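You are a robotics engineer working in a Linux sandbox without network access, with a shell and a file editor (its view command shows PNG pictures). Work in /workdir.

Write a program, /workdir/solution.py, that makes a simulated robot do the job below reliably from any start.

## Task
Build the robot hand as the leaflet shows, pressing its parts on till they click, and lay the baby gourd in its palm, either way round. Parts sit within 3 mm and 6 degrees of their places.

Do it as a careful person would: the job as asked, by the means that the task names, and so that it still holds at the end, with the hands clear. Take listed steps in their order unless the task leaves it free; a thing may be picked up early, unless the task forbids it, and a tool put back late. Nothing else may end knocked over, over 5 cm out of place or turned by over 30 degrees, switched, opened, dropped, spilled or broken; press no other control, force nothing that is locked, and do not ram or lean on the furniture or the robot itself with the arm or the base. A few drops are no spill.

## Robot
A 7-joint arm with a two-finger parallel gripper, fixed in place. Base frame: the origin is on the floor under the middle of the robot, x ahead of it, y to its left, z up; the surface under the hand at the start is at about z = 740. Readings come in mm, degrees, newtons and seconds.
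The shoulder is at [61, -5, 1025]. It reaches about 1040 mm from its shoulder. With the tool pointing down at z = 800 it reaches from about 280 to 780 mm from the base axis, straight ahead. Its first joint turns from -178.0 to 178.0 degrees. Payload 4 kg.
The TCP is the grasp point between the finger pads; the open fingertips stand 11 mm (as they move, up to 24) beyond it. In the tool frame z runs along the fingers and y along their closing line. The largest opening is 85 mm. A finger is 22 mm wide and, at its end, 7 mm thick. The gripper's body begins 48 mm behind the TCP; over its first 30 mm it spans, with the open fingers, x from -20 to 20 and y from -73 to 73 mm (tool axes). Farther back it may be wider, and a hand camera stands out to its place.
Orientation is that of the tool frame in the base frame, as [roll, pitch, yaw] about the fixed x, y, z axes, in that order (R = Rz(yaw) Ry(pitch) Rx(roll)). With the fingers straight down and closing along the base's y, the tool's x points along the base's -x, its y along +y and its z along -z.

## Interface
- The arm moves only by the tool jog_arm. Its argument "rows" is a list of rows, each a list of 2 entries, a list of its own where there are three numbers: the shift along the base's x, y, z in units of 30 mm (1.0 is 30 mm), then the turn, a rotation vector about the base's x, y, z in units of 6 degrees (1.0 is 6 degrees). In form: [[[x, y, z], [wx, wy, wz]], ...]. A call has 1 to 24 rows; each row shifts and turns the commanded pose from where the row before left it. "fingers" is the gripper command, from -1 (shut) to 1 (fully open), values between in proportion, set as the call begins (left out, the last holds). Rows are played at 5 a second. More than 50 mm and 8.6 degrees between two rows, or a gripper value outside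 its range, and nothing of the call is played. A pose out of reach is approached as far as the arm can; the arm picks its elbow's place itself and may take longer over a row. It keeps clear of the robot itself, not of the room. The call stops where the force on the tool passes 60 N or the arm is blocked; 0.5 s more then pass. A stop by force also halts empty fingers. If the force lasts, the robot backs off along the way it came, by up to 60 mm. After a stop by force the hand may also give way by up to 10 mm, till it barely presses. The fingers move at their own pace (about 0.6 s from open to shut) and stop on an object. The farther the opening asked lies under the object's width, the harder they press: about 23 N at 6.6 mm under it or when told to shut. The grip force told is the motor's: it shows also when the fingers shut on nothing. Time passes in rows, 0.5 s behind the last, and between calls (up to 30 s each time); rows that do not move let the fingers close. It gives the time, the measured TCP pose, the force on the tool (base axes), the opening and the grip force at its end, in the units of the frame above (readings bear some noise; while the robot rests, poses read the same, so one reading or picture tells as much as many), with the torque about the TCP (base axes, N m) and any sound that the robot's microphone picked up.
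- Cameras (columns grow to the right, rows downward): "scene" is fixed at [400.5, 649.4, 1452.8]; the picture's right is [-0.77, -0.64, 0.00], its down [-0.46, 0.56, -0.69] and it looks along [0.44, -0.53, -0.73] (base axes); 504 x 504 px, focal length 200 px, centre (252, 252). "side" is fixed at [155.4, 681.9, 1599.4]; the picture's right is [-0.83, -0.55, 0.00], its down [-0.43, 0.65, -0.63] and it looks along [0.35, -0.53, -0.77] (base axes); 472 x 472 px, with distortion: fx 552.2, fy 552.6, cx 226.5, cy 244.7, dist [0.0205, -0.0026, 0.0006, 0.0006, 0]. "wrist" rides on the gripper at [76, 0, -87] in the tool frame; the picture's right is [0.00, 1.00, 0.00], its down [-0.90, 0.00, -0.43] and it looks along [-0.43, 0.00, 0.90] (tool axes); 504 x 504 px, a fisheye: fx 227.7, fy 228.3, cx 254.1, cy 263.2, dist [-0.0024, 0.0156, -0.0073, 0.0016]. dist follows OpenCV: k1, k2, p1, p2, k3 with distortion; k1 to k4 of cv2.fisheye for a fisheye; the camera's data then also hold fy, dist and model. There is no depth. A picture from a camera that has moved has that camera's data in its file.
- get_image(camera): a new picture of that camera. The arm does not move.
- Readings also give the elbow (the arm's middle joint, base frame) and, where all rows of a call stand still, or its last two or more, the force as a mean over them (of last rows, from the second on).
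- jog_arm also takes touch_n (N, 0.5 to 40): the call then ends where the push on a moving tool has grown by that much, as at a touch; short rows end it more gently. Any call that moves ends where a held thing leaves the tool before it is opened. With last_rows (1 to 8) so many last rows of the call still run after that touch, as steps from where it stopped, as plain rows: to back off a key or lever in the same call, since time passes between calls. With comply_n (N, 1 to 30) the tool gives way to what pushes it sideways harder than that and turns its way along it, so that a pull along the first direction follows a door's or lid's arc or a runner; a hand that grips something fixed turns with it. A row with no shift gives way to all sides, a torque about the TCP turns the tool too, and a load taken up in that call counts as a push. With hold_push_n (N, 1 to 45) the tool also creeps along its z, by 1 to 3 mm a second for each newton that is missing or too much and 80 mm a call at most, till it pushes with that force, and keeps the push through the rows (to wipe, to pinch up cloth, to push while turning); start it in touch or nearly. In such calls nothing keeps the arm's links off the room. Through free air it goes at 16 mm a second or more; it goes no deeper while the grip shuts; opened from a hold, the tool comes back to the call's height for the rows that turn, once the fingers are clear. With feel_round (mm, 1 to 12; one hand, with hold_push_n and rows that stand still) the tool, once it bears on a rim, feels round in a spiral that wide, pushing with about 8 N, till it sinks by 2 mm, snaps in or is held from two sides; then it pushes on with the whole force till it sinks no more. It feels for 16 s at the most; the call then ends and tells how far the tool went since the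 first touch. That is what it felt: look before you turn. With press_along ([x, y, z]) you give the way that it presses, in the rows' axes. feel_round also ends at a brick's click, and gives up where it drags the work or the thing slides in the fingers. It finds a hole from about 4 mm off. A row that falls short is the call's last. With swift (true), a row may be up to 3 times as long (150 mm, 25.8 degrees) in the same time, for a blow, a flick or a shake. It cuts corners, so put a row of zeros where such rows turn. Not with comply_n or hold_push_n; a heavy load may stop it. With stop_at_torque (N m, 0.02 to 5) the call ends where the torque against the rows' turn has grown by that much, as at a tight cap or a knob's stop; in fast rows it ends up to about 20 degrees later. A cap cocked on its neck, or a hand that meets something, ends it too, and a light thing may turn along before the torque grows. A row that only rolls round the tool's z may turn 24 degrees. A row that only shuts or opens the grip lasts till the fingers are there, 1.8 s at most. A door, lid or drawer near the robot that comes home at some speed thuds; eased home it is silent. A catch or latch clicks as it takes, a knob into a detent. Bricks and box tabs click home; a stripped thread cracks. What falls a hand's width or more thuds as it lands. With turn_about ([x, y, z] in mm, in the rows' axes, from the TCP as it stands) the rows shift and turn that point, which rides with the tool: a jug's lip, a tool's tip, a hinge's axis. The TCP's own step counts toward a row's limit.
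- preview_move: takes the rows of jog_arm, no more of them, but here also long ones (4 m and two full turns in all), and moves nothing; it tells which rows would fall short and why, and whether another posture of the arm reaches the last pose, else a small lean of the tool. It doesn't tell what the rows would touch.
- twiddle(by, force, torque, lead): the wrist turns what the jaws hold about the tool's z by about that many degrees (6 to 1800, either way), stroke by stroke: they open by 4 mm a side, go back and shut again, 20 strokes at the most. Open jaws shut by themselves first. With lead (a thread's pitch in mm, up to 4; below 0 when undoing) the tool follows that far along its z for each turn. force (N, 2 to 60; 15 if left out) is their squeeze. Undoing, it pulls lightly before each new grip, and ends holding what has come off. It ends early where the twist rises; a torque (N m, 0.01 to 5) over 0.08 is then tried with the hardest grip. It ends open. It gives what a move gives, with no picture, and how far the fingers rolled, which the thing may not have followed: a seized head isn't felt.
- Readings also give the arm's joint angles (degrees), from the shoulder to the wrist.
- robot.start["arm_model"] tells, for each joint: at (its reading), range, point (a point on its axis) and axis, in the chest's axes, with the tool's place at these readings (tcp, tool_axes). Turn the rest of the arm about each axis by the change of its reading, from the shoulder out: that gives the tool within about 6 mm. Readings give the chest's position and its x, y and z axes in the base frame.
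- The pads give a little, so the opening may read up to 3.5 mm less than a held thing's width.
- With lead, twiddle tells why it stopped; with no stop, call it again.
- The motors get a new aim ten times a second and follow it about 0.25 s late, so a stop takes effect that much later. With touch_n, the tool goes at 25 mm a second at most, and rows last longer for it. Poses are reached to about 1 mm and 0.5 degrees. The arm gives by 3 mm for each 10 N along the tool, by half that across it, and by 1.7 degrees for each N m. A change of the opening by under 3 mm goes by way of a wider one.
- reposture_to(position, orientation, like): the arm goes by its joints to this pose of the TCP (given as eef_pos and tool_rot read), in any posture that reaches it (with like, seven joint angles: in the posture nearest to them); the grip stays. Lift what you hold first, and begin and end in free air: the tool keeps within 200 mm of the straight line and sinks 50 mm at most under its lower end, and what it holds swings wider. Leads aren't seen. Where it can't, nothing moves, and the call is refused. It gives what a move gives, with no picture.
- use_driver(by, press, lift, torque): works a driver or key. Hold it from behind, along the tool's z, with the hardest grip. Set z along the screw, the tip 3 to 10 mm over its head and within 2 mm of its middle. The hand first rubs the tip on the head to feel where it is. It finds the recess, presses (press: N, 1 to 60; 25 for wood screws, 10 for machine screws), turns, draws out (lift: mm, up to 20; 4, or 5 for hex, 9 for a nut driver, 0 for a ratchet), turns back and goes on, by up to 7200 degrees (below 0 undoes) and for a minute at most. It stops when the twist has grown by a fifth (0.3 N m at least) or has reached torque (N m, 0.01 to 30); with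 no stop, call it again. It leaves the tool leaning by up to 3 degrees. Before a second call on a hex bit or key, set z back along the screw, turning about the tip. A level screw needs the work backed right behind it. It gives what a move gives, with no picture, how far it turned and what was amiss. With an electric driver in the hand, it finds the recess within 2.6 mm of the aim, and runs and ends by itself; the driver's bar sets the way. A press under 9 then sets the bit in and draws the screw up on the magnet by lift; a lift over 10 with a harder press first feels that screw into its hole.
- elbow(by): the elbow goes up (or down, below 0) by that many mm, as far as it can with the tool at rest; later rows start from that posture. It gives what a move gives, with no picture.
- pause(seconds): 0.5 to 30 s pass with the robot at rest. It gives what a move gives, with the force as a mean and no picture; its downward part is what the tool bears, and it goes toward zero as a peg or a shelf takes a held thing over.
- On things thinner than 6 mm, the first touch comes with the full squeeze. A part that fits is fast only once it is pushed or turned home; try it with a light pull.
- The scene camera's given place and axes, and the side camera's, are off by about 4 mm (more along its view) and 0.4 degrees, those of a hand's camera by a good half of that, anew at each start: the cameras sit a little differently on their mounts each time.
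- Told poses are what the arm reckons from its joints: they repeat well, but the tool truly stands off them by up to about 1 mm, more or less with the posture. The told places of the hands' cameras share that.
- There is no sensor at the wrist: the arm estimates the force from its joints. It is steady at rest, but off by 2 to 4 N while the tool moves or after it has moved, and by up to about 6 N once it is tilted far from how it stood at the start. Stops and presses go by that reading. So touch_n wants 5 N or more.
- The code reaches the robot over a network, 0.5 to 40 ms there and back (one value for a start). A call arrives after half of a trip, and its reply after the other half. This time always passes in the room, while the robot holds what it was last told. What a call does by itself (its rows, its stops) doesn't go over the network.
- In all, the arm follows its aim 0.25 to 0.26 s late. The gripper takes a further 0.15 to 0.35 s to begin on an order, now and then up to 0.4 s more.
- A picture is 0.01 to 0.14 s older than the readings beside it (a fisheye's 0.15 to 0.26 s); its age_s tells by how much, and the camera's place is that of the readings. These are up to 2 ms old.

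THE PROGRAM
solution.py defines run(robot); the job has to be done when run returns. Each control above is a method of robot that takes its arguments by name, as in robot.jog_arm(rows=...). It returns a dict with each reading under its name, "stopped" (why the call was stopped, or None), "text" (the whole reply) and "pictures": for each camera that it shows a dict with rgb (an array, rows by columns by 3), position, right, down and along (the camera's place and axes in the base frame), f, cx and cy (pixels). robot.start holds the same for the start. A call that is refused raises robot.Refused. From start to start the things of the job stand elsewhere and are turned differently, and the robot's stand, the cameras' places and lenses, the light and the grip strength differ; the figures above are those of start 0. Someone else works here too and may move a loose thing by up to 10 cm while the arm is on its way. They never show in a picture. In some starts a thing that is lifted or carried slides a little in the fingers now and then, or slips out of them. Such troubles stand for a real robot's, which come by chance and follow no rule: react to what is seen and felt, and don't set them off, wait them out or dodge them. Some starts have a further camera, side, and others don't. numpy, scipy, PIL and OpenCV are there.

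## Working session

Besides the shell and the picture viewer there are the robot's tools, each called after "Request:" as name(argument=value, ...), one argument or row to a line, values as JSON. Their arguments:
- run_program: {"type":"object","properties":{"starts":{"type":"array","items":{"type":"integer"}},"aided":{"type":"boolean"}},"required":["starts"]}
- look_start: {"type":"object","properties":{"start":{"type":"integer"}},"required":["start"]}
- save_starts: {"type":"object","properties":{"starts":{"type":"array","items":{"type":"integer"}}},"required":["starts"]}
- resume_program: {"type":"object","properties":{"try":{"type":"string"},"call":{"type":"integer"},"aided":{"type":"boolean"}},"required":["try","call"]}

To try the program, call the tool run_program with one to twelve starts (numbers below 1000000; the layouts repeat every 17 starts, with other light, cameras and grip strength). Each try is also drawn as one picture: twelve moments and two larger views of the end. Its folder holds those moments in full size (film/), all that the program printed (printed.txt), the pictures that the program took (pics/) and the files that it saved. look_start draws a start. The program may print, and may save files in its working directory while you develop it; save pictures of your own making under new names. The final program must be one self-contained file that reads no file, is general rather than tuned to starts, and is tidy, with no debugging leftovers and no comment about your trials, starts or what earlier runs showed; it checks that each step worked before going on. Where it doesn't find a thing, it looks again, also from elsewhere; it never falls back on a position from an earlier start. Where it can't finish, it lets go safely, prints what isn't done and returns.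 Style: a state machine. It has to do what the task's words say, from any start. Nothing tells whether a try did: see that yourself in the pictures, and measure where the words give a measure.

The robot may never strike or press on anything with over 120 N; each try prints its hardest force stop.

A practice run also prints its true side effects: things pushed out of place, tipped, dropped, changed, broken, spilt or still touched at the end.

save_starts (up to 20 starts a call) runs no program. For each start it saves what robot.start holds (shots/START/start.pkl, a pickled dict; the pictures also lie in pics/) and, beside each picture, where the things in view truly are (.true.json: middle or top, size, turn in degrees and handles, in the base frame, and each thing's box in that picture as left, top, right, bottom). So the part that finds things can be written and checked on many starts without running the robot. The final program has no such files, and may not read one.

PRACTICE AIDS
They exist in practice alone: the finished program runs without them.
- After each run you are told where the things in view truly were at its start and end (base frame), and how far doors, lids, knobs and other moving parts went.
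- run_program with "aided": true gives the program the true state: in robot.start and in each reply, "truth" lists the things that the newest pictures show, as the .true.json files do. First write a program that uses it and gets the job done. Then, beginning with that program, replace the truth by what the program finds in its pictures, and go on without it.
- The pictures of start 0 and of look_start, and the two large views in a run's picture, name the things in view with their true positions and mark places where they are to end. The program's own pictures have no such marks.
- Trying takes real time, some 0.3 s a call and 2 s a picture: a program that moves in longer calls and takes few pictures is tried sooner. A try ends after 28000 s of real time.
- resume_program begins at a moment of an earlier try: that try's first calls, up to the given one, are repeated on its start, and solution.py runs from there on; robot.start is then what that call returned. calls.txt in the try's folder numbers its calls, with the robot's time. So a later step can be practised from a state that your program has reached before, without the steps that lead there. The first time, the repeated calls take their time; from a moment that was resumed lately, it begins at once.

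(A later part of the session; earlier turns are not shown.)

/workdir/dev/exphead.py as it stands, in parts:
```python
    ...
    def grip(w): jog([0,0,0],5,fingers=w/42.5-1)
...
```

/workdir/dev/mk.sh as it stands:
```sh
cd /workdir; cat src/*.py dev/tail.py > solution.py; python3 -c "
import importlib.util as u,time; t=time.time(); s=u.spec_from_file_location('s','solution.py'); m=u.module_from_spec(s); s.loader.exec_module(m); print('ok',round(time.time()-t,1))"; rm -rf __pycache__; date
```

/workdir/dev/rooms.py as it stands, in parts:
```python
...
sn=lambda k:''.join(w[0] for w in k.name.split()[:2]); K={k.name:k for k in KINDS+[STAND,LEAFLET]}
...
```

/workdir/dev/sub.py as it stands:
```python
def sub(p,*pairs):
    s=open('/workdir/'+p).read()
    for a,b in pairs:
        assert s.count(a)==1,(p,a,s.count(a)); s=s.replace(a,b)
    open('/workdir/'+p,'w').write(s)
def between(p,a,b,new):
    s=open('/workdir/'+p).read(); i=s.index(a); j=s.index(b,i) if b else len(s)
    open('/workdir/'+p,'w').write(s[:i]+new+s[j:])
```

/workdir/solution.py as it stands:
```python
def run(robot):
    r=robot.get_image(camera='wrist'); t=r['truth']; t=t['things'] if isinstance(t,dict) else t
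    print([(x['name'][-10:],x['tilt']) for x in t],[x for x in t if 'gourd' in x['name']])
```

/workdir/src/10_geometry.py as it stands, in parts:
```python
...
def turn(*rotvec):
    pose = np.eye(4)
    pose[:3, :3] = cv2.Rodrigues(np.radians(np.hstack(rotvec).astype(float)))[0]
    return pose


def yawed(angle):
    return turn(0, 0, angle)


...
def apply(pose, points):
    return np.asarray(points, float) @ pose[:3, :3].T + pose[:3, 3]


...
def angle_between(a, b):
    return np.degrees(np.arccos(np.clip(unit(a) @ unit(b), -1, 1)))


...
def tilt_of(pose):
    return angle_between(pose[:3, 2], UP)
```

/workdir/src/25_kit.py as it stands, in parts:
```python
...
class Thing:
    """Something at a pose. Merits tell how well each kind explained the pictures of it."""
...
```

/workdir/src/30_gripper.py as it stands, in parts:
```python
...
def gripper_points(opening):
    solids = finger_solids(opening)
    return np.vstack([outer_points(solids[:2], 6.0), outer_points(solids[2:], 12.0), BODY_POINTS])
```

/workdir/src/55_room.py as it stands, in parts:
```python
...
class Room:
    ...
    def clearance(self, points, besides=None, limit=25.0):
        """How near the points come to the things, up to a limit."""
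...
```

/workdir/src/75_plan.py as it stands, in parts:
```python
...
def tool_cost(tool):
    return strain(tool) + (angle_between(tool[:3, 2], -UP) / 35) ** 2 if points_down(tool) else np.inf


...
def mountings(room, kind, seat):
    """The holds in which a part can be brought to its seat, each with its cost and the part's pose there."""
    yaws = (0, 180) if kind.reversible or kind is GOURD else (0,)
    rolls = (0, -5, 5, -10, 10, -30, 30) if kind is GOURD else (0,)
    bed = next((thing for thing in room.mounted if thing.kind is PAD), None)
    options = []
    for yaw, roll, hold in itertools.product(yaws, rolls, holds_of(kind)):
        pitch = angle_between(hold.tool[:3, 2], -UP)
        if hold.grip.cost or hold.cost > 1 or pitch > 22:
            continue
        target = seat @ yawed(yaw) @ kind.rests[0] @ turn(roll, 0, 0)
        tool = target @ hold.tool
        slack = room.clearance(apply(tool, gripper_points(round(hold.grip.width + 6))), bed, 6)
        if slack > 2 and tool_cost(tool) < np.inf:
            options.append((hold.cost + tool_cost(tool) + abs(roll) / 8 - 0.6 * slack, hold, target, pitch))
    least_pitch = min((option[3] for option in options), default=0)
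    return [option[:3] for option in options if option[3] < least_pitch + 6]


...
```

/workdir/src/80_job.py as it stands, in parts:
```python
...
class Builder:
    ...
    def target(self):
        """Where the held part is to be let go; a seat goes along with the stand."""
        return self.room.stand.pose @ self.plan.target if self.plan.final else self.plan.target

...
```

```bash
cd /workdir && sed -i '1i import contextlib' src/10_geometry.py && head -5 src/10_geometry.py && bash dev/mk.sh && cat dev/t14.py dev/t9.py dev/rooms.py dev/rec.py dev/lib.py dev/sub.py; python3 -m pyflakes solution.py 2>&1 | head
```

```text
import contextlib
import copy
import itertools
import re
from collections import Counter, namedtuple
ok 0.7
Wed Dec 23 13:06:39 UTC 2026
exec(open('/workdir/dev/rooms.py').read())
for s in map(int,sys.argv[1:]):
    room=get_room(s); out=[]; tm=0; T=room.stand.pose
    for kind,seat in assembly_order():
        c=[t for t in room.loose if t.kind is kind]; seat=T@seat
        if c:
            p=min(c,key=lambda t:(not t.upright,np.linalg.norm(t.centre-seat[:3,3]))); txt=''
            for k in range(5):
                t0=time.time()
                o=mountings(room,kind,seat); plan=(p.upright and plan_mounting(room,p,o)) or plan_fetching(room,p,[h for _,h,_ in o]); tm=max(tm,time.time()-t0)
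                r=np.hypot(*(p.centre-SHOULDER)[:2])
                if not plan or not o: txt+=f' NONE r{r:.0f} t{tilt_of(p.pose):.0f} o{len(o)}'; break
                g=plan.grasp
                if plan.final:
                    if kind is GOURD: txt+=f' x{g.hold.grip.point[0]} {angle_between(g.tool[:3,2],-UP):.0f}/{angle_between((plan.target@g.hold.tool)[:3,2],-UP):.0f}'
                    break
                txt+=f' [r{r:.0f} t{tilt_of(p.pose):.0f}>{tilt_of(plan.target):.0f} ax{np.argmax(np.abs(g.hold.grip.axis))} hc{g.hold.cost:.1f} {angle_between(g.tool[:3,2],-UP):.0f}/{angle_between((plan.target@g.hold.tool)[:3,2],-UP):.0f} sk{gap(g.tool,p.pose@g.hold.tool)[1]:.0f}]'.replace(' sk0','').replace(' hc0.0','')
                p.pose=plan.target
            if txt: out.append(sn(kind)+txt)
            room.loose.remove(p)
        room.mounted.append(Thing(kind,seat))
    print(s,round(tm,1),' | '.join(out))
exec(open('/workdir/dev/lib.py').read())
ims=[]
for s in (1,3,4,5,6,7,8,9,10,11,12,13,16):
    d=load(s); t0=time.time(); room=Room(); vs=views_of(d,'over'); map_table(vs,room)
    sv=views_of(d,'stand'); M,T=calibrate(sv,room.stand.pose); t=truths(d)[0]
    b,w=edge_support(sv,STAND.shape,T)
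    print(s,room.stand.pose[:2,3],T[:2,3]-t['centre'][:2],round(bearing(T[:3,0])-t['yaw'],1),'mount',M[:3,3]-CAMERA_MOUNT[:3,3],turn_between(CAMERA_MOUNT,M),round(b/w,2),[np.linalg.norm(np.diff(p.corners,axis=0),axis=1)[:2].round() for p in room.planks],round(time.time()-t0,1))
    v=min(vs,key=lambda v:np.linalg.norm(v.eye-room.leaflet.centre))
    ims.append(overlay(v,(room.leaflet.centre+room.stand.centre)/2,330,[(LEAFLET.shape,room.leaflet.pose),(STAND.shape,room.stand.pose)],n=380))
cv2.imwrite('v/a.png',grid(ims[:12],4))
exec(open('/workdir/dev/lib.py').read())
import os
sn=lambda k:''.join(w[0] for w in k.name.split()[:2]); K={k.name:k for k in KINDS+[STAND,LEAFLET]}
def get_room(s):
    f=f'/workdir/dev/full{s}.pkl'
    if not os.path.exists(f):
        d=load(s); room=Room(); vs=views_of(d,'over'); map_table(vs,room)
        M,T=calibrate(views_of(d,'stand'),room.stand.pose); map_table(views_of(d,'over',M),room)
        vv=views_of(d,'survey',M); room.planks=[find_plank(vv,p.corners) for p in room.planks]
        pickle.dump(dict(stand=T,leaflet=room.leaflet.pose,table=room.table.corners,planks=[p.corners for p in room.planks],loose=pickle.load(open(f'/workdir/dev/room{s}.pkl','rb'))),open(f,'wb'))
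    d=pickle.load(open(f,'rb')); room=Room(); room.stand=Thing(STAND,d['stand']); room.leaflet=Thing(LEAFLET,d['leaflet']); room.table=Outline(d['table']); room.planks=[Outline(p) for p in d['planks']]
    room.loose=[Thing(K[n],p) for n,p in d['loose']]; return room
exec(open('/workdir/dev/lib.py').read())
import os
sn=lambda k:''.join(w[0] for w in k.name.split()[:2]); K={k.name:k for k in KINDS+[STAND,LEAFLET]}
def recs(run,states=None,ns=None):
    f=open(sorted(glob.glob(f'/workdir/runs/*{run}/rec.pkl'))[-1],'rb')
    while True:
        try: r=pickle.load(f)
        except Exception: return
        if states and r['state'] not in states.split(): continue
        if ns is not None and r['n'] not in ns: continue
        r['picture']['rgb']=cv2.imdecode(r['picture']['rgb'],1)
        r['view']=View(r['picture'],r['tool'],r['opening'],r['mount'])
        th=lambda t:t and Thing(K[t[0]],t[1],{K[k]:v for k,v in t[2].items()})
        room=Room(); room.stand=th(r['stand']); room.leaflet=th(r['leaflet']); room.loose=[th(t) for t in r['loose']]; room.mounted=[th(t) for t in r['mounted']]
        room.table=None if r['table'] is None else Outline(r['table']); room.planks=[Outline(p) for p in r['planks']]
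        r['room']=room; r['part']=th(r['part'])
        yield r
import glob,pickle,json,time,sys
for _f in sorted(glob.glob('/workdir/src/*.py')): exec(compile(open(_f).read(),_f,'exec'))
np.set_printoptions(precision=2,suppress=True,linewidth=170)
def posed(l):
    T=shift(l['eef_pos']); T[:3,:3]=Rotation.from_euler('xyz',l['tool_rot'],degrees=True).as_matrix(); return T
def grid(ims,w):
    ims=list(ims)
    while len(ims)%w: ims.append(np.zeros_like(ims[0]))
    return np.vstack([np.hstack(ims[i:i+w]) for i in range(0,len(ims),w)])
def overlay(view,centre,half,items=(),n=300,text=None,gamma=.6):
    c=view.project(np.array(centre,float)); r=half*view.focal[0]/np.linalg.norm(centre-view.eye); s=-n/2/r if view.fisheye else n/2/r
    M=np.array([[s,0,n/2-s*c[0]],[0,s,n/2-s*c[1]]])
    im=cv2.warpAffine(view.rgb[...,::-1],M,(n,n),flags=cv2.INTER_CUBIC); im=(255*(im/255.)**gamma).astype(np.uint8)
    for k,(shape,pose) in enumerate(items):
        i=shape.visible_edges(apply(inverse(pose),view.eye))
        for sg in (-.25,.25):
          for p in view.project(apply(pose,shape.edge_points[i]+sg*shape.edge_spans[i])):
            x,y=np.round(M@[*p,1]).astype(int)
            if 0<=x<n and 0<=y<n: im[y,x]=[(0,255,0),(0,0,255),(255,0,0)][k%3]
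    if text: cv2.putText(im,text,(3,13),0,.42,(255,0,0),1,cv2.LINE_AA)
    return im
def load(s,run=None):
    f=sorted(glob.glob(f'/workdir/runs/{run or "01[012]"}_start{s}/out.pkl'))[-1]
    return pickle.load(open(f,'rb'))
def views_of(d,name,mount=CAMERA_MOUNT): return [View(o['picture'],o['tool'],o['opening'],mount) for o in d['out'] if o['name'] in name.split()]
def truths(d):
    seen={}
    for o in d['out']:
        t=o['truth']; t=t['things'] if isinstance(t,dict) else t
        for x in t or []: seen[(x['name'],round(x['centre'][0]/4),round(x['centre'][1]/4))]=x
    return list(seen.values())
def sub(p,*pairs):
    s=open('/workdir/'+p).read()
    for a,b in pairs:
        assert s.count(a)==1,(p,a,s.count(a)); s=s.replace(a,b)
    open('/workdir/'+p,'w').write(s)
def between(p,a,b,new):
    s=open('/workdir/'+p).read(); i=s.index(a); j=s.index(b,i) if b else len(s)
    open('/workdir/'+p,'w').write(s[:i]+new+s[j:])
python3.13: No module named pyflakes
```

```bash
cd /workdir && export OMP_NUM_THREADS=1 OPENBLAS_NUM_THREADS=1 && python3 - <<'E'
exec(open('dev/sub.py').read())
sub('dev/t14.py',("for kind,seat in assembly_order():","for step in STEPS:\n        kind,seat=step.kind,step.seat"),("(plan.target@g.hold.tool)[:3,2],-UP):.0f}'\n","(T@plan.target@g.hold.tool)[:3,2],-UP):.0f} roll{tilt_of(plan.target):.0f}'\n"),("Thing(kind,seat))","Thing(kind,seat,step=step))"))
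E
(python3 dev/t14.py 1 3 4 5 6 7 8 9 10 11 12 13 16 > /tmp/a.txt 2>&1 &) ; python3 dev/t9.py 2>&1 | cut -c1-200; sleep 20; cat /tmp/a.txt
```

```text
1 [591.78 -19.22] [-0.37 -0.2 ] -0.1 mount [ 1.16 -0.73 -0.51] [ 0.04 -0.03  0.  ] 0.7 [array([210., 310.]), array([210., 310.])] 1.0
3 [471.3    8.69] [0.19 0.36] -0.2 mount [-2.18  0.94 -0.61] [-0.07  0.12 -0.01] 0.7 [array([210., 310.]), array([310., 210.])] 0.8
4 [526.62 -95.83] [-0.48 -0.02] -0.4 mount [-1.96  2.23 -1.83] [-0.21 -0.09 -0.01] 0.68 [array([310., 210.]), array([310., 210.])] 0.9
5 [479.93 256.84] [0.03 0.49] -0.4 mount [ 0.82  1.37 -3.18] [ 0.16  0.08 -0.01] 0.71 [array([310., 210.]), array([310., 210.])] 1.0
6 [469.75  95.35] [0.07 0.04] 0.2 mount [-1.8  -2.06  2.88] [ 0.32 -0.06  0.01] 0.73 [array([210., 310.]), array([210., 310.])] 0.8
7 [556.04   4.64] [0.08 0.72] -0.0 mount [-0.5   0.07 -3.67] [0.1  0.13 0.01] 0.73 [array([310., 210.]), array([210., 310.])] 0.9
8 [516.25 -97.06] [-0.08 -0.37] 0.2 mount [-1.2   0.27 -0.76] [ 0.03 -0.28 -0.  ] 0.69 [array([310., 210.]), array([210., 310.])] 0.9
9 [664.46 -41.8 ] [0.97 1.01] 0.4 mount [1.1  0.88 0.11] [-0.3  -0.02 -0.  ] 0.62 [array([210., 310.]), array([310., 210.])] 0.9
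10 [562.57 -52.31] [-0.09  0.63] -0.6 mount [-1.02 -1.2   1.19] [-0.17 -0.07 -0.  ] 0.67 [array([310., 210.]), array([210., 310.])] 1.0
11 [519.1  -65.21] [-0.14  0.2 ] -0.2 mount [ 2.19  0.38 -1.25] [ 0.03 -0.18 -0.  ] 0.7 [array([210., 310.]), array([310., 210.])] 0.8
12 [305.61 381.55] [0.43 0.81] 0.1 mount [ 0.67 -0.67  1.98] [-0.18 -0.12  0.  ] 0.74 [array([310., 210.]), array([210., 310.])] 1.0
13 [ 321.08 -380.86] [-0.22  0.08] -0.1 mount [-0.72 -2.79 -5.96] [0.13 0.09 0.01] 0.73 [array([310., 210.]), array([210., 310.])] 0.8
16 [514.59 238.77] [-0.4   0.23] 0.6 mount [-1.2  -1.56  3.6 ] [-0.16  0.07 -0.01] 0.72 [array([310., 210.]), array([310., 210.])] 0.9
```

```bash
sleep 60; cat /tmp/a.txt; pgrep -f t14.py
```

```text
1 0.9 db [r733 t13>0 ax1 hc1.2 11/20] | pp [r854 t0>0 ax1 hc0.8 30/30] | fm [r727 t0>0 ax0 10/10] | fm [r743 t0>0 ax0 10/10] | fl [r739 t0>0 ax0 10/10] | tu [r727 t0>0 ax1 hc1.2 17/17] | fu [r790 t0>0 ax0 20/20] | fu [r688 t77>18 ax0 7/52] [r531 t18>0 ax0 2/20] | ft [r674 t0>0 ax0 0/0] | ft [r637 t27>0 ax1 hc1.2 11/32] | bg x22 2/30 roll30
3 0.9 fl [r535 t0>0 ax1 hc0.5 11/11] | fl [r574 t89>0 ax1 hc2.0 39/51 sk14] | fu [r535 t22>0 ax0 18/10] | fu [r686 t88>90 ax1 hc0.5 2/0] [r516 t90>0 ax1 hc2.5 40/51] | ft [r593 t0>0 ax0 0/0] | bg x-22 1/30 roll30
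4 0.9 pp [r860 t0>0 ax1 hc0.8 30/30] | fl [r604 t12>0 ax0 2/10] | fu [r331 t89>18 ax1 hc2.0 23/53 sk14] [r519 t18>0 ax0 18/0] | ft [r616 t0>0 ax0 0/0] | ft [r756 t0>0 ax0 20/20] | bg x22 2/30 roll30
5 0.9 pc [r756 t0>0 ax1 hc0.8 20/20] | pp [r686 t6>0 ax1 4/10] | tl [r823 t0>0 ax1 hc1.2 32/32] | ft [r724 t0>0 ax1 hc0.5 16/16] | bg x22 4/30 roll30
6 0.9 pc [r637 t4>0 ax1 4/0] | fm [r774 t0>0 ax0 20/20] | fl [r548 t0>0 ax0 20/20] | fu [r690 t88>0 ax1 hc2.5 38/51] | tt [r670 t83>18 ax0 hc1.5 19/52 sk14] [r564 t18>0 ax0 2/20] | bg x-22 2/30 roll30
7 0.9 fm [r748 t0>0 ax0 20/20] | tl [r832 t0>0 ax0 hc0.8 30/30] | fl [r793 t0>0 ax0 20/20] | fu [r675 t77>18 ax0 7/52] [r539 t18>0 ax0 2/20] | ft [r780 t0>0 ax0 20/20] | ft [r726 t0>0 ax0 10/10] | bg x-22 1/30 roll30
8 0.9 pc [r784 t0>0 ax1 hc1.5 17/10 sk14] | pp [r648 t7>0 ax1 7/0] | tm [r819 t0>0 ax0 20/20] | fl [r617 t0>0 ax0 0/0] | bg x22 2/30 roll30
9 0.9 pp [r630 t9>0 ax1 1/10] | tm [r810 t0>0 ax1 hc0.5 20/20] | fm [r796 t0>0 ax0 20/20] | fm [r445 t90>0 ax1 hc2.0 40/50] | ft [r750 t0>0 ax1 hc0.5 16/16] | ft [r730 t29>0 ax0 hc0.8 7/30] | bg x22 1/30 roll30
10 0.9 db [r785 t13>0 ax0 hc1.5 27/40] | fm [r758 t0>0 ax0 20/20] | fl [r357 t0>0 ax0 10/10] | tu [r503 t20>0 ax0 20/0] | fu [r482 t0>0 ax0 0/0] | fu [r700 t107>104 ax0 3/6 sk14] [r525 t104>0 ax0 hc1.5 54/50] | tt [r749 t0>0 ax0 20/20] | bg x22 1/30 roll30
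11 2.0 fm [r637 t89>18 ax1 hc1.2 19/52] [r511 t18>0 ax0 18/0] | fu [r498 t88>90 ax1 hc0.5 2/0 sk14] [r506 t90>0 ax1 hc2.0 50/42] | bg x22 3/30 roll30
12 0.9 tm [r483 t21>0 ax1 hc0.5 2/20] | fm [r682 t27>0 ax0 8/20] | tl [r738 t0>0 ax1 hc0.5 15/15] | fu [r824 t0>0 ax1 hc1.2 24/24] | bg x-22 2/30 roll30
13 0.9 db [r688 t12>0 ax0 12/10] | fm [r634 t89>0 ax0 hc1.5 39/50 sk28] | fu [r645 t24>0 ax0 hc0.8 24/0] | tt [r755 t0>0 ax0 20/20] | ft [r774 t0>0 ax0 20/20] | bg x22 2/30 roll30
16 1.1 fm [r546 t89>18 ax1 hc2.5 19/52] [r623 t18>0 ax0 18/0] | fl [r735 t0>0 ax1 hc0.5 15/15] | fu [r805 t0>0 ax1 hc1.2 24/24] | fu [r901 t0>0 ax1 hc2.0 42/42] | ft [r733 t0>0 ax0 20/20] | bg x-22 2/30 roll30
```

```bash
cd /workdir && export OMP_NUM_THREADS=1 OPENBLAS_NUM_THREADS=1 && python3 - <<'E'
exec(open('dev/sub.py').read())
between('src/75_plan.py',"        pitch = angle_between(hold.tool[:3, 2], -UP)","    least_pitch",'''        pitch = abs(angle_between(hold.tool[:3, 0], UP) - 90)
        if hold.grip.cost or hold.cost > 1 or pitch > 22 or hold.tool[2, 2] > 0:
            continue
        target = seat @ yawed(yaw) @ kind.rests[0] @ turn(roll, 0, 0)
        tool = target @ hold.tool
        slack = room.clearance(apply(tool, gripper_points(round(hold.grip.width + 6))), bed, 6)
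        if slack > 2 and tool_cost(tool) < np.inf:
            options.append((hold.cost + tool_cost(tool) + abs(roll) / 8 - 0.6 * slack, hold, target, pitch))
''')
sub('dev/t14.py',("if txt: out.append(sn(kind)+txt)","if txt and (kind is GOURD or 'NONE' in txt or os.environ.get('ALL')): out.append(sn(kind)+txt)"))
E
(python3 dev/t14.py 1 3 4 5 6 7 > /tmp/a.txt 2>&1 &) ; python3 dev/t14.py 8 9 10 11 12 13 16; sleep 3; cat /tmp/a.txt
```

```text
8 2.4 bg x22 25/30 roll5
9 2.4 bg x-22 25/30 roll5
10 2.5 bg x22 25/30 roll5
11 2.3 bg x22 3/30 roll30
12 2.2 bg x-22 25/30 roll5
13 2.2 bg x22 25/30 roll5
16 2.4 bg x-22 25/30 roll5
1 2.4 bg x-22 25/30 roll5
3 2.3 bg x22 25/30 roll5
4 2.3 bg x22 25/30 roll5
5 2.2 bg x22 25/30 roll5
6 2.2 bg x-22 25/30 roll5
7 2.2 bg x-22 1/30 roll30
```

```bash
cd /workdir && bash dev/mk.sh
```

```text
ok 0.7
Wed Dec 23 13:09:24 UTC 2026
```

Request:
run_program(
  starts=[2,15,27,21,23,24,25,26,29,30],
)

```text
start 2: the program ran to its end; ended at 914 s after 544 calls; force stops 0; side effects: none; picture: runs/015_start2/film.png
truly, at the start (base frame, mm): robot hand stand middle [518.0, 50.0, 772.0], turned -90.0 degrees; palm pad middle [424.0, -326.0, 759.0], turned -148.0 degrees; baby gourd middle [383.0, -155.0, 763.0], turned -102.0 degrees; driver board middle [540.0, -139.0, 757.0], turned -115.0 degrees; palm cover middle [679.0, -208.0, 751.0], turned 131.0 degrees; finger motor middle [442.0, 511.0, 756.0], turned 172.0 degrees; finger lower link middle [572.0, 523.0, 756.0], turned 17.0 degrees; finger upper link middle [800.0, 250.0, 755.0], turned 7.0 degrees; finger tip middle [736.0, 325.0, 756.0], turned 17.0 degrees; finger motor middle [384.0, 26.0, 756.0], turned 97.0 degrees; finger lower link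 middle [541.0, 264.0, 765.0], turned -77.0 degrees; finger upper link middle [343.0, 370.0, 755.0], turned 46.0 degrees; finger tip middle [645.0, 115.0, 756.0], turned 73.0 degrees; finger motor middle [360.0, 222.0, 756.0], turned -163.0 degrees; finger lower link middle [442.0, 444.0, 765.0], turned 91.0 degrees; finger upper link middle [444.0, 328.0, 764.0], turned -62.0 degrees
truly, at the end (base frame, mm): robot hand stand middle [518.0, 50.0, 772.0], turned -90.0 degrees; palm pad middle [540.0, 49.0, 807.0], turned 90.0 degrees; baby gourd middle [383.0, -155.0, 763.0], turned -102.0 degrees; driver board middle [540.0, 50.0, 779.0], turned -90.0 degrees; palm cover middle [540.0, 50.0, 797.0], turned -90.0 degrees; finger motor middle [588.0, 6.0, 808.0], turned 90.0 degrees; finger lower link middle [572.0, 523.0, 756.0], turned 17.0 degrees; finger upper link middle [800.0, 250.0, 755.0], turned 7.0 degrees; finger tip middle [736.0, 325.0, 756.0], turned 17.0 degrees; finger motor middle [588.0, 94.0, 808.0], turned 90.0 degrees; finger lower link middle [541.0, 264.0, 765.0], turned -77.0 degrees; finger upper link middle [343.0, 370.0, 755.0], turned 46.0 degrees; finger tip middle [645.0, 115.0, 756.0], turned 73.0 degrees; finger motor middle [588.0, 50.0, 808.0], turned 90.0 degrees; finger lower link middle [442.0, 444.0, 765.0], turned 91.0 degrees; finger upper link middle [444.0, 328.0, 764.0], turned -62.0 degrees
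Setback: stopped in row 4: the held thing left the tool; the commanded pose is now the measured one
Stopped: inspecting the thumb lower link took too many tries. Not done: thumb lower link, finger lower link, finger lower link, finger lower link, thumb upper link, finger upper link, finger upper link, finger upper link, thumb tip, finger tip, finger tip, finger tip, baby gourd.
left 13 real 913 cpu 75

start 15: the program ran to its end; ended at 809 s after 489 calls; force stops 0; side effects: none; picture: runs/015_start15/film.png
truly, at the start (base frame, mm): robot hand stand middle [568.0, -100.0, 772.0], turned -90.0 degrees; palm pad middle [433.0, -475.0, 757.0], turned -117.0 degrees; baby gourd middle [388.0, -328.0, 763.0], turned -132.0 degrees; driver board middle [719.0, -133.0, 748.0], turned 78.0 degrees; palm cover middle [628.0, -273.0, 758.0], turned -84.0 degrees; finger motor middle [657.0, 35.0, 765.0], turned -42.0 degrees; finger lower link middle [642.0, 303.0, 765.0], turned -118.0 degrees; finger upper link middle [661.0, 393.0, 755.0], turned -153.0 degrees; finger tip middle [494.0, 356.0, 756.0], turned -26.0 degrees; finger motor middle [417.0, 182.0, 756.0], turned 57.0 degrees; finger lower link middle [402.0, -155.0, 756.0], turned -150.0 degrees; finger upper link middle [414.0, -54.0, 755.0], turned -154.0 degrees; finger tip middle [705.0, -31.0, 756.0], turned -61.0 degrees; finger motor middle [499.0, 92.0, 765.0], turned -159.0 degrees; finger lower link middle [735.0, 100.0, 756.0], turned 110.0 degrees; finger upper link middle [415.0, 94.0, 755.0], turned 44.0 degrees
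truly, at the end (base frame, mm): robot hand stand middle [568.0, -100.0, 772.0], turned -90.0 degrees; palm pad middle [590.0, -101.0, 807.0], turned 90.0 degrees; baby gourd middle [388.0, -328.0, 763.0], turned -132.0 degrees; driver board middle [590.0, -100.0, 779.0], turned 90.0 degrees; palm cover middle [590.0, -100.0, 797.0], turned 90.0 degrees; finger motor middle [638.0, -56.0, 808.0], turned -90.0 degrees; finger lower link middle [642.0, 303.0, 765.0], turned -118.0 degrees; finger upper link middle [661.0, 393.0, 755.0], turned -153.0 degrees; finger tip middle [494.0, 356.0, 756.0], turned -26.0 degrees; finger motor middle [638.0, -144.0, 808.0], turned 90.0 degrees; finger lower link middle [402.0, -155.0, 756.0], turned -150.0 degrees; finger upper link middle [414.0, -54.0, 755.0], turned -154.0 degrees; finger tip middle [705.0, -31.0, 756.0], turned -61.0 degrees; finger motor middle [638.0, -100.0, 808.0], turned 90.0 degrees; finger lower link middle [735.0, 100.0, 756.0], turned 110.0 degrees; finger upper link middle [415.0, 94.0, 755.0], turned 44.0 degrees
Setback: the thumb motor slipped out
Stopped: inspecting the thumb lower link took too many tries. Not done: thumb lower link, finger lower link, finger lower link, finger lower link, thumb upper link, finger upper link, finger upper link, finger upper link, thumb tip, finger tip, finger tip, finger tip, baby gourd.
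left 13 real 835 cpu 88

start 27: the program ran to its end; ended at 1441 s after 872 calls; force stops 0; side effects: none; picture: runs/015_start27/film.png
truly, at the start (base frame, mm): robot hand stand middle [563.0, -54.0, 772.0], turned -88.0 degrees; palm pad middle [602.0, -219.0, 760.0], turned 168.0 degrees; baby gourd middle [395.0, -191.0, 763.0], turned 102.0 degrees; driver board middle [693.0, -464.0, 753.0], turned 96.0 degrees; palm cover middle [415.0, -481.0, 749.0], turned -69.0 degrees; finger motor middle [752.0, 312.0, 756.0], turned -89.0 degrees; finger lower link middle [608.0, 417.0, 756.0], turned -64.0 degrees; finger upper link middle [709.0, 264.0, 751.0], turned -74.0 degrees; finger tip middle [430.0, 137.0, 756.0], turned -132.0 degrees; finger motor middle [511.0, 312.0, 765.0], turned -94.0 degrees; finger lower link middle [417.0, 220.0, 756.0], turned -74.0 degrees; finger upper link middle [416.0, 327.0, 755.0], turned 131.0 degrees; finger tip middle [734.0, 233.0, 756.0], turned 4.0 degrees; finger motor middle [517.0, 73.0, 765.0], turned 158.0 degrees; finger lower link middle [414.0, -49.0, 756.0], turned 77.0 degrees; finger upper link middle [667.0, 108.0, 764.0], turned -34.0 degrees
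truly, at the end (base frame, mm): robot hand stand middle [563.0, -54.0, 772.0], turned -88.0 degrees; palm pad middle [584.0, -53.0, 807.0], turned -89.0 degrees; baby gourd middle [585.0, -67.0, 834.0], turned -89.0 degrees; driver board middle [585.0, -53.0, 779.0], turned -89.0 degrees; palm cover middle [585.0, -53.0, 797.0], turned 91.0 degrees; finger motor middle [633.0, -52.0, 808.0], turned -88.0 degrees; finger lower link middle [636.0, -95.0, 833.0], turned -88.0 degrees; finger upper link middle [634.0, -52.0, 857.0], turned -88.0 degrees; finger tip middle [629.0, -52.0, 881.0], turned -89.0 degrees; finger motor middle [634.0, -96.0, 808.0], turned -89.0 degrees; finger lower link middle [635.0, -51.0, 833.0], turned -88.0 degrees; finger upper link middle [635.0, -95.0, 857.0], turned -89.0 degrees; finger tip middle [631.0, -96.0, 881.0], turned -89.0 degrees; finger motor middle [631.0, -8.0, 808.0], turned 91.0 degrees; finger lower link middle [633.0, -8.0, 833.0], turned -89.0 degrees; finger upper link middle [633.0, -8.0, 857.0], turned -89.0 degrees
Setback: stopped in row 3: the held thing left the tool; the commanded pose is now the measured one
Setback: the thumb motor slipped out
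A pop was heard, but no part clicked when pressed again.
Setback: stopped in row 20: the held thing left the tool; the commanded pose is now the measured one
Stopped: looking for the baby gourd took too many tries. Not done: baby gourd.
left 1 real 1331 cpu 126

start 21: the program ran to its end; ended at 1429 s after 821 calls; force stops 0; side effects: none; picture: runs/015_start21/film.png
truly, at the start (base frame, mm): robot hand stand middle [524.0, -99.0, 772.0], turned -101.0 degrees; palm pad middle [701.0, -574.0, 751.0], turned -37.0 degrees; baby gourd middle [448.0, -316.0, 772.0], turned -90.0 degrees; driver board middle [582.0, -278.0, 757.0], turned 85.0 degrees; palm cover middle [349.0, -217.0, 749.0], turned 168.0 degrees; finger motor middle [687.0, 285.0, 756.0], turned -3.0 degrees; finger lower link middle [490.0, 254.0, 765.0], turned 77.0 degrees; finger upper link middle [388.0, 47.0, 752.0], turned 12.0 degrees; finger tip middle [744.0, 324.0, 756.0], turned -17.0 degrees; finger motor middle [358.0, 310.0, 756.0], turned 114.0 degrees; finger lower link middle [528.0, 410.0, 756.0], turned -5.0 degrees; finger upper link middle [728.0, 102.0, 755.0], turned -94.0 degrees; finger tip middle [675.0, -46.0, 756.0], turned 86.0 degrees; finger motor middle [368.0, -2.0, 756.0], turned 102.0 degrees; finger lower link middle [634.0, 195.0, 761.0], turned 87.0 degrees; finger upper link middle [341.0, 167.0, 755.0], turned -82.0 degrees
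truly, at the end (base frame, mm): robot hand stand middle [524.0, -99.0, 772.0], turned -101.0 degrees; palm pad middle [546.0, -103.0, 807.0], turned -101.0 degrees; baby gourd middle [448.0, -316.0, 772.0], turned -90.0 degrees; driver board middle [545.0, -103.0, 779.0], turned 78.0 degrees; palm cover middle [545.0, -103.0, 797.0], turned 79.0 degrees; finger motor middle [592.0, -113.0, 808.0], turned -101.0 degrees; finger lower link middle [490.0, 254.0, 765.0], turned 77.0 degrees; finger upper link middle [388.0, 47.0, 752.0], turned 12.0 degrees; finger tip middle [744.0, 324.0, 756.0], turned -17.0 degrees; finger motor middle [584.0, -156.0, 808.0], turned 79.0 degrees; finger lower link middle [528.0, 410.0, 756.0], turned -5.0 degrees; finger upper link middle [728.0, 102.0, 755.0], turned -94.0 degrees; finger tip middle [675.0, -46.0, 756.0], turned 86.0 degrees; finger motor middle [601.0, -70.0, 808.0], turned 78.0 degrees; finger lower link middle [634.0, 195.0, 761.0], turned 87.0 degrees; finger upper link middle [341.0, 167.0, 755.0], turned -82.0 degrees
Stopped: inspecting the thumb lower link took too many tries. Not done: thumb lower link, finger lower link, finger lower link, finger lower link, thumb upper link, finger upper link, finger upper link, finger upper link, thumb tip, finger tip, finger tip, finger tip, baby gourd.
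left 13 real 1348 cpu 102

start 23: the program ran to its end; ended at 796 s after 456 calls; force stops 0; side effects: none; picture: runs/015_start23/film.png
truly, at the start (base frame, mm): robot hand stand middle [468.0, 100.0, 772.0], turned -90.0 degrees; palm pad middle [514.0, -265.0, 760.0], turned -105.0 degrees; baby gourd middle [502.0, -120.0, 772.0], turned -104.0 degrees; driver board middle [632.0, -62.0, 757.0], turned 19.0 degrees; palm cover middle [565.0, -388.0, 751.0], turned 75.0 degrees; finger motor middle [669.0, 478.0, 756.0], turned -90.0 degrees; finger lower link middle [569.0, 239.0, 765.0], turned 82.0 degrees; finger upper link middle [604.0, 425.0, 752.0], turned 147.0 degrees; finger tip middle [551.0, 368.0, 765.0], turned -90.0 degrees; finger motor middle [336.0, 30.0, 756.0], turned 96.0 degrees; finger lower link middle [608.0, 179.0, 756.0], turned -169.0 degrees; finger upper link middle [293.0, 171.0, 755.0], turned 141.0 degrees; finger tip middle [300.0, 552.0, 756.0], turned 51.0 degrees; finger motor middle [283.0, 272.0, 756.0], turned -165.0 degrees; finger lower link middle [599.0, 96.0, 756.0], turned 136.0 degrees; finger upper link middle [331.0, 226.0, 755.0], turned -177.0 degrees
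truly, at the end (base frame, mm): robot hand stand middle [468.0, 100.0, 772.0], turned -90.0 degrees; palm pad middle [490.0, 99.0, 807.0], turned 90.0 degrees; baby gourd middle [502.0, -120.0, 772.0], turned -104.0 degrees; driver board middle [490.0, 100.0, 779.0], turned 90.0 degrees; palm cover middle [490.0, 100.0, 797.0], turned -90.0 degrees; finger motor middle [538.0, 56.0, 808.0], turned -89.0 degrees; finger lower link middle [569.0, 239.0, 765.0], turned 82.0 degrees; finger upper link middle [604.0, 425.0, 752.0], turned 147.0 degrees; finger tip middle [551.0, 368.0, 765.0], turned -90.0 degrees; finger motor middle [538.0, 144.0, 808.0], turned 90.0 degrees; finger lower link middle [608.0, 179.0, 756.0], turned -169.0 degrees; finger upper link middle [293.0, 171.0, 755.0], turned 141.0 degrees; finger tip middle [300.0, 552.0, 756.0], turned 51.0 degrees; finger motor middle [538.0, 100.0, 808.0], turned 90.0 degrees; finger lower link middle [599.0, 96.0, 756.0], turned 136.0 degrees; finger upper link middle [331.0, 226.0, 755.0], turned -177.0 degrees
Stopped: inspecting the thumb lower link took too many tries. Not done: thumb lower link, finger lower link, finger lower link, finger lower link, thumb upper link, finger upper link, finger upper link, finger upper link, thumb tip, finger tip, finger tip, finger tip, baby gourd.
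left 13 real 790 cpu 64

start 24: the program ran to its end; ended at 1014 s after 584 calls; force stops 0; side effects: none; picture: runs/015_start24/film.png
truly, at the start (base frame, mm): robot hand stand middle [556.0, 4.0, 772.0], turned -92.0 degrees; palm pad middle [448.0, -460.0, 751.0], turned 150.0 degrees; baby gourd middle [421.0, -209.0, 763.0], turned 73.0 degrees; driver board middle [538.0, -146.0, 757.0], turned 153.0 degrees; palm cover middle [579.0, -466.0, 751.0], turned 127.0 degrees; finger motor middle [522.0, 463.0, 756.0], turned 37.0 degrees; finger lower link middle [791.0, 311.0, 756.0], turned -38.0 degrees; finger upper link middle [712.0, 178.0, 753.0], turned 68.0 degrees; finger tip middle [563.0, 524.0, 756.0], turned 173.0 degrees; finger motor middle [795.0, 146.0, 756.0], turned -39.0 degrees; finger lower link middle [710.0, 43.0, 756.0], turned 22.0 degrees; finger upper link middle [413.0, 269.0, 755.0], turned 79.0 degrees; finger tip middle [518.0, 242.0, 765.0], turned -69.0 degrees; finger motor middle [718.0, 236.0, 756.0], turned 127.0 degrees; finger lower link middle [418.0, 124.0, 756.0], turned -48.0 degrees; finger upper link middle [530.0, 162.0, 764.0], turned 13.0 degrees
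truly, at the end (base frame, mm): robot hand stand middle [556.0, 4.0, 772.0], turned -92.0 degrees; palm pad middle [579.0, 3.0, 807.0], turned -92.0 degrees; baby gourd middle [420.0, -209.0, 763.0], turned 73.0 degrees; driver board middle [578.0, 3.0, 779.0], turned -92.0 degrees; palm cover middle [578.0, 3.0, 797.0], turned -92.0 degrees; finger motor middle [625.0, -42.0, 808.0], turned -92.0 degrees; finger lower link middle [791.0, 311.0, 756.0], turned -38.0 degrees; finger upper link middle [712.0, 178.0, 753.0], turned 68.0 degrees; finger tip middle [563.0, 524.0, 756.0], turned 173.0 degrees; finger motor middle [628.0, 46.0, 808.0], turned -92.0 degrees; finger lower link middle [710.0, 43.0, 756.0], turned 22.0 degrees; finger upper link middle [413.0, 269.0, 755.0], turned 79.0 degrees; finger tip middle [518.0, 242.0, 765.0], turned -69.0 degrees; finger motor middle [626.0, 2.0, 808.0], turned 88.0 degrees; finger lower link middle [418.0, 124.0, 756.0], turned -48.0 degrees; finger upper link middle [530.0, 162.0, 764.0], turned 13.0 degrees
Setback: the arm fell short of its goal
Setback: the arm fell short of its goal
Setback: the arm fell short of its goal
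Setback: the arm fell short of its goal
Setback: the arm fell short of its goal
Setback: the arm fell short of its goal
Stopped: inspecting the thumb lower link took too many tries. Not done: thumb lower link, finger lower link, finger lower link, finger lower link, thumb upper link, finger upper link, finger upper link, finger upper link, thumb tip, finger tip, finger tip, finger tip, baby gourd.
left 13 real 974 cpu 71

start 25: the program ran to its end; ended at 1226 s after 765 calls; force stops 0; side effects: none; picture: runs/015_start25/film.png
truly, at the start (base frame, mm): robot hand stand middle [513.0, -97.0, 772.0], turned -97.0 degrees; palm pad middle [364.0, -572.0, 756.0], turned 58.0 degrees; baby gourd middle [435.0, -353.0, 772.0], turned -92.0 degrees; driver board middle [694.0, -176.0, 748.0], turned -51.0 degrees; palm cover middle [752.0, -370.0, 749.0], turned -125.0 degrees; finger motor middle [393.0, 42.0, 752.0], turned 80.0 degrees; finger lower link middle [657.0, 205.0, 756.0], turned 175.0 degrees; finger upper link middle [561.0, 174.0, 764.0], turned 174.0 degrees; finger tip middle [443.0, 238.0, 765.0], turned -83.0 degrees; finger motor middle [650.0, 365.0, 756.0], turned -31.0 degrees; finger lower link middle [560.0, 242.0, 765.0], turned -180.0 degrees; finger upper link middle [437.0, 296.0, 764.0], turned 167.0 degrees; finger tip middle [675.0, 85.0, 756.0], turned -139.0 degrees; finger motor middle [350.0, 210.0, 756.0], turned -76.0 degrees; finger lower link middle [677.0, -16.0, 756.0], turned 80.0 degrees; finger upper link middle [346.0, 3.0, 755.0], turned -32.0 degrees
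truly, at the end (base frame, mm): robot hand stand middle [513.0, -97.0, 772.0], turned -97.0 degrees; palm pad middle [535.0, -100.0, 807.0], turned -97.0 degrees; baby gourd middle [435.0, -353.0, 772.0], turned -92.0 degrees; driver board middle [535.0, -100.0, 779.0], turned -97.0 degrees; palm cover middle [535.0, -100.0, 797.0], turned -97.0 degrees; finger motor middle [577.0, -150.0, 808.0], turned -97.0 degrees; finger lower link middle [657.0, 205.0, 756.0], turned 175.0 degrees; finger upper link middle [561.0, 174.0, 764.0], turned 174.0 degrees; finger tip middle [443.0, 238.0, 765.0], turned -83.0 degrees; finger motor middle [583.0, -106.0, 808.0], turned 83.0 degrees; finger lower link middle [560.0, 242.0, 765.0], turned -180.0 degrees; finger upper link middle [437.0, 296.0, 764.0], turned 167.0 degrees; finger tip middle [675.0, 85.0, 756.0], turned -139.0 degrees; finger motor middle [588.0, -62.0, 808.0], turned -97.0 degrees; finger lower link middle [677.0, -16.0, 756.0], turned 80.0 degrees; finger upper link middle [346.0, 3.0, 755.0], turned -32.0 degrees
Setback: stopped in row 24: the held thing left the tool; the commanded pose is now the measured one
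Stopped: inspecting the thumb motor took too many tries. Not done: thumb motor, thumb lower link, finger lower link, finger lower link, finger lower link, thumb upper link, finger upper link, finger upper link, finger upper link, thumb tip, finger tip, finger tip, finger tip, baby gourd.
left 14 real 1169 cpu 101

start 26: the program ran to its end; ended at 324 s after 178 calls; force stops 0; side effects: none; picture: runs/015_start26/film.png
truly, at the start (base frame, mm): robot hand stand middle [664.0, -46.0, 772.0], turned 1.0 degrees; palm pad middle [495.0, -454.0, 757.0], turned -1.0 degrees; baby gourd middle [548.0, -266.0, 772.0], turned -90.0 degrees; driver board middle [469.0, -103.0, 748.0], turned -116.0 degrees; palm cover middle [458.0, -248.0, 749.0], turned -44.0 degrees; finger motor middle [819.0, 240.0, 756.0], turned -81.0 degrees; finger lower link middle [615.0, 289.0, 765.0], turned -148.0 degrees; finger upper link middle [580.0, 184.0, 764.0], turned 116.0 degrees; finger tip middle [803.0, 97.0, 756.0], turned -163.0 degrees; finger motor middle [429.0, 246.0, 752.0], turned -22.0 degrees; finger lower link middle [461.0, -20.0, 756.0], turned -173.0 degrees; finger upper link middle [468.0, 177.0, 764.0], turned -121.0 degrees; finger tip middle [457.0, 33.0, 756.0], turned -49.0 degrees; finger motor middle [632.0, 128.0, 765.0], turned -178.0 degrees; finger lower link middle [512.0, 335.0, 765.0], turned 41.0 degrees; finger upper link middle [750.0, 201.0, 755.0], turned 98.0 degrees
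truly, at the end (base frame, mm): robot hand stand middle [664.0, -46.0, 772.0], turned 1.0 degrees; palm pad middle [495.0, -454.0, 757.0], turned -1.0 degrees; baby gourd middle [548.0, -266.0, 772.0], turned -90.0 degrees; driver board middle [664.0, -24.0, 779.0], turned -179.0 degrees; palm cover middle [458.0, -248.0, 749.0], turned -44.0 degrees; finger motor middle [819.0, 240.0, 756.0], turned -81.0 degrees; finger lower link middle [615.0, 289.0, 765.0], turned -148.0 degrees; finger upper link middle [580.0, 184.0, 764.0], turned 116.0 degrees; finger tip middle [803.0, 97.0, 756.0], turned -163.0 degrees; finger motor middle [429.0, 246.0, 752.0], turned -22.0 degrees; finger lower link middle [461.0, -20.0, 756.0], turned -173.0 degrees; finger upper link middle [468.0, 177.0, 764.0], turned -121.0 degrees; finger tip middle [457.0, 33.0, 756.0], turned -49.0 degrees; finger motor middle [632.0, 128.0, 765.0], turned -178.0 degrees; finger lower link middle [512.0, 335.0, 765.0], turned 41.0 degrees; finger upper link middle [750.0, 201.0, 755.0], turned 98.0 degrees
Stopped: looking for the driver board took too many tries. Not done: driver board, palm cover, palm pad, thumb motor, finger motor, finger motor, finger motor, thumb lower link, finger lower link, finger lower link, finger lower link, thumb upper link, finger upper link, finger upper link, finger upper link, thumb tip, finger tip, finger tip, finger tip, baby gourd.
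left 20 real 402 cpu 97

start 29: the program ran to its end; ended at 1315 s after 776 calls; force stops 0; side effects: none; picture: runs/015_start29/film.png
truly, at the start (base frame, mm): robot hand stand middle [307.0, 380.0, 772.0], turned -51.0 degrees; palm pad middle [457.0, 322.0, 760.0], turned 175.0 degrees; baby gourd middle [409.0, 118.0, 763.0], turned -40.0 degrees; driver board middle [523.0, 445.0, 748.0], turned 43.0 degrees; palm cover middle [688.0, 52.0, 749.0], turned -27.0 degrees; finger motor middle [-61.0, 557.0, 756.0], turned 11.0 degrees; finger lower link middle [120.0, 541.0, 765.0], turned 123.0 degrees; finger upper link middle [12.0, 478.0, 755.0], turned -16.0 degrees; finger tip middle [12.0, 587.0, 765.0], turned -173.0 degrees; finger motor middle [347.0, 525.0, 756.0], turned 18.0 degrees; finger lower link middle [301.0, 677.0, 756.0], turned 156.0 degrees; finger upper link middle [265.0, 798.0, 755.0], turned -91.0 degrees; finger tip middle [146.0, 651.0, 765.0], turned 143.0 degrees; finger motor middle [-18.0, 678.0, 760.0], turned -168.0 degrees; finger lower link middle [193.0, 481.0, 765.0], turned -60.0 degrees; finger upper link middle [111.0, 394.0, 755.0], turned 54.0 degrees
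truly, at the end (base frame, mm): robot hand stand middle [307.0, 380.0, 772.0], turned -51.0 degrees; palm pad middle [324.0, 394.0, 807.0], turned 129.0 degrees; baby gourd middle [409.0, 118.0, 763.0], turned -40.0 degrees; driver board middle [324.0, 394.0, 779.0], turned -51.0 degrees; palm cover middle [324.0, 394.0, 797.0], turned 129.0 degrees; finger motor middle [361.0, 424.0, 808.0], turned -51.0 degrees; finger lower link middle [120.0, 541.0, 765.0], turned 123.0 degrees; finger upper link middle [12.0, 478.0, 755.0], turned -16.0 degrees; finger tip middle [12.0, 587.0, 765.0], turned -173.0 degrees; finger motor middle [334.0, 458.0, 808.0], turned -51.0 degrees; finger lower link middle [301.0, 677.0, 756.0], turned 156.0 degrees; finger upper link middle [265.0, 798.0, 755.0], turned -91.0 degrees; finger tip middle [146.0, 651.0, 765.0], turned 143.0 degrees; finger motor middle [389.0, 390.0, 808.0], turned 129.0 degrees; finger lower link middle [193.0, 481.0, 765.0], turned -60.0 degrees; finger upper link middle [111.0, 394.0, 755.0], turned 54.0 degrees
Stopped: looking for the thumb motor took too many tries. Not done: thumb motor, thumb lower link, finger lower link, finger lower link, finger lower link, thumb upper link, finger upper link, finger upper link, finger upper link, thumb tip, finger tip, finger tip, finger tip, baby gourd.
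left 14 real 1288 cpu 138

start 30: the program ran to its end; ended at 1007 s after 594 calls; force stops 0; side effects: none; picture: runs/015_start30/film.png
truly, at the start (base frame, mm): robot hand stand middle [322.0, -378.0, 772.0], turned -130.0 degrees; palm pad middle [-39.0, -562.0, 751.0], turned -158.0 degrees; baby gourd middle [378.0, -626.0, 763.0], turned -136.0 degrees; driver board middle [0.0, -688.0, 754.0], turned 25.0 degrees; palm cover middle [186.0, -621.0, 758.0], turned 49.0 degrees; finger motor middle [614.0, -310.0, 752.0], turned -162.0 degrees; finger lower link middle [419.0, -183.0, 765.0], turned -134.0 degrees; finger upper link middle [494.0, -28.0, 755.0], turned 104.0 degrees; finger tip middle [548.0, -227.0, 765.0], turned -65.0 degrees; finger motor middle [179.0, -298.0, 756.0], turned -38.0 degrees; finger lower link middle [628.0, -2.0, 756.0], turned 83.0 degrees; finger upper link middle [691.0, -136.0, 759.0], turned -99.0 degrees; finger tip middle [454.0, -234.0, 765.0], turned -123.0 degrees; finger motor middle [685.0, -62.0, 756.0], turned 3.0 degrees; finger lower link middle [296.0, -219.0, 756.0], turned -85.0 degrees; finger upper link middle [523.0, -94.0, 764.0], turned 119.0 degrees
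truly, at the end (base frame, mm): robot hand stand middle [322.0, -378.0, 772.0], turned -130.0 degrees; palm pad middle [338.0, -393.0, 807.0], turned 50.0 degrees; baby gourd middle [378.0, -626.0, 763.0], turned -136.0 degrees; driver board middle [339.0, -393.0, 779.0], turned 50.0 degrees; palm cover middle [339.0, -393.0, 797.0], turned -130.0 degrees; finger motor middle [347.0, -457.0, 808.0], turned 50.0 degrees; finger lower link middle [419.0, -183.0, 765.0], turned -134.0 degrees; finger upper link middle [494.0, -28.0, 755.0], turned 104.0 degrees; finger tip middle [548.0, -227.0, 765.0], turned -65.0 degrees; finger motor middle [404.0, -390.0, 808.0], turned 50.0 degrees; finger lower link middle [628.0, -2.0, 756.0], turned 83.0 degrees; finger upper link middle [691.0, -136.0, 759.0], turned -99.0 degrees; finger tip middle [454.0, -234.0, 765.0], turned -123.0 degrees; finger motor middle [375.0, -424.0, 808.0], turned -130.0 degrees; finger lower link middle [296.0, -219.0, 756.0], turned -85.0 degrees; finger upper link middle [523.0, -94.0, 764.0], turned 119.0 degrees
Stopped: inspecting the thumb lower link took too many tries. Not done: thumb lower link, finger lower link, finger lower link, finger lower link, thumb upper link, finger upper link, finger upper link, finger upper link, thumb tip, finger tip, finger tip, finger tip, baby gourd.
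left 13 real 1014 cpu 70
```

```bash
cd /workdir; grep -v '^      #' runs/015_start23/log.txt | cut -c1-220 | sed -n '1,400p' | grep -n -A14 'choose \[13 left' | head -40; echo; grep -v '^      #' runs/015_start26/log.txt | cut -c1-250 | head -30
```

```text
87:choose [13 left] t=360.6 real=375 cpu=37
88-inspect [13 left] t=360.6 real=375 cpu=37
89-   -> thumb lower link [ 309.1 -230.1  755.9] yaw -25.0 tilt 0.0 [('tl', 1415, 0), ('tl', 1048, 180), ('tl', 928, 180), ('tl', 908, 180), ('tl', 768, 112)] loose 13
90-make_plan [13 left] t=368.6 real=381 cpu=38
91-   -> FINAL axis [1 0 0] holdcost 0.0 tilt 0 skew 0 open 44 cost 0.4 target [442.  122.1 816. ] tilt 0
92-pick [13 left] t=368.6 real=381 cpu=38
93-present [13 left] t=381.5 real=388 cpu=38
94-   -> slip [0.6 0.3]
95-press [13 left] t=385.2 real=392 cpu=38
96-present [13 left] t=407.7 real=416 cpu=38
97-   -> slip [0.6 0.3]
98-press [13 left] t=408.8 real=418 cpu=38
99-present [13 left] t=422.7 real=434 cpu=38
100-   -> slip [0.6 0.3]
101-press [13 left] t=423.8 real=436 cpu=39

overview [20 left] t=0.0 real=0 cpu=1
calibrate [20 left] t=19.5 real=13 cpu=2
survey [20 left] t=37.8 real=29 cpu=3
   -> 20 [('bg', 548, -262, 3), ('pc', 458, -248, 0), ('pp', 495, -454, 9), ('db', 469, -103, 0), ('tl', 696, -185, 0), ('tu', 695, -299, 0), ('tm', 772, -384, 0), ('tt', 711, -246, 0), ('fm', 429, 246, 89), ('fu', 468, 177, 0), ('fu', 580, 184, 0), 
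choose [20 left] t=78.7 real=106 cpu=23
inspect [20 left] t=78.7 real=106 cpu=23
   -> driver board [ 469.  -103.   748.6] yaw 64.1 tilt 0.0 [('db', 2098, 0), ('db', 344, 39), ('fl', 128, 135), ('fl', 126, 34), ('fl', 112, 110)] loose 20
make_plan [20 left] t=107.4 real=142 cpu=24
   -> FINAL axis [1 0 0] holdcost 0.0 tilt 0 skew 0 open 32 cost 0.0 target [663.9 -24.2 770.5] tilt 0
pick [20 left] t=107.4 real=143 cpu=25
present [20 left] t=118.3 real=155 cpu=25
   -> slip [0.2 0.4]
press [20 left] t=121.5 real=161 cpu=25
verify [20 left] t=131.4 real=176 cpu=25
choose [20 left] t=137.2 real=187 cpu=25
search_stand [20 left] t=137.2 real=187 cpu=25
   -> None [27. 26. 26. 24. 22. 22. 22. 22. 21. 21. 21. 21.]
choose [20 left] t=151.1 real=222 cpu=37
survey [20 left] t=151.1 real=222 cpu=37
   -> 19 [('bg', 548, -262, 3), ('pc', 458, -248, 0), ('pp', 494, -454, 9), ('tl', 696, -185, 0), ('tm', 773, -384, 0), ('tu', 695, -299, 0), ('tt', 711, -247, 0), ('fm', 429, 246, 89), ('fu', 750, 201, 0), ('fm', 819, 240, 0), ('ft', 457, 33, 0), ('
choose [20 left] t=197.0 real=281 cpu=55
search_stand [20 left] t=197.0 real=281 cpu=55
   -> None [28. 28. 28. 26. 25. 25. 25. 25. 24. 24. 24. 23.]
choose [20 left] t=230.2 real=312 cpu=68
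survey [20 left] t=230.2 real=312 cpu=68
   -> 19 [('bg', 548, -262, 2), ('pc', 458, -248, 0), ('pp', 495, -454, 9), ('tl', 696, -185, 0), ('tm', 772, -384, 0), ('tu', 694, -300, 0), ('tt', 711, -246, 0), ('fm', 429, 246, 90), ('fu', 750, 201, 0), ('fm', 819, 240, 0), ('fu', 580, 184, 0), (
choose [20 left] t=277.4 real=368 cpu=85
search_stand [20 left] t=277.4 real=368 cpu=85
   -> None [30. 29. 28. 28. 28. 28. 26. 26. 25. 24. 24. 24.]
choose [20 left] t=311.3 real=398 cpu=97
```

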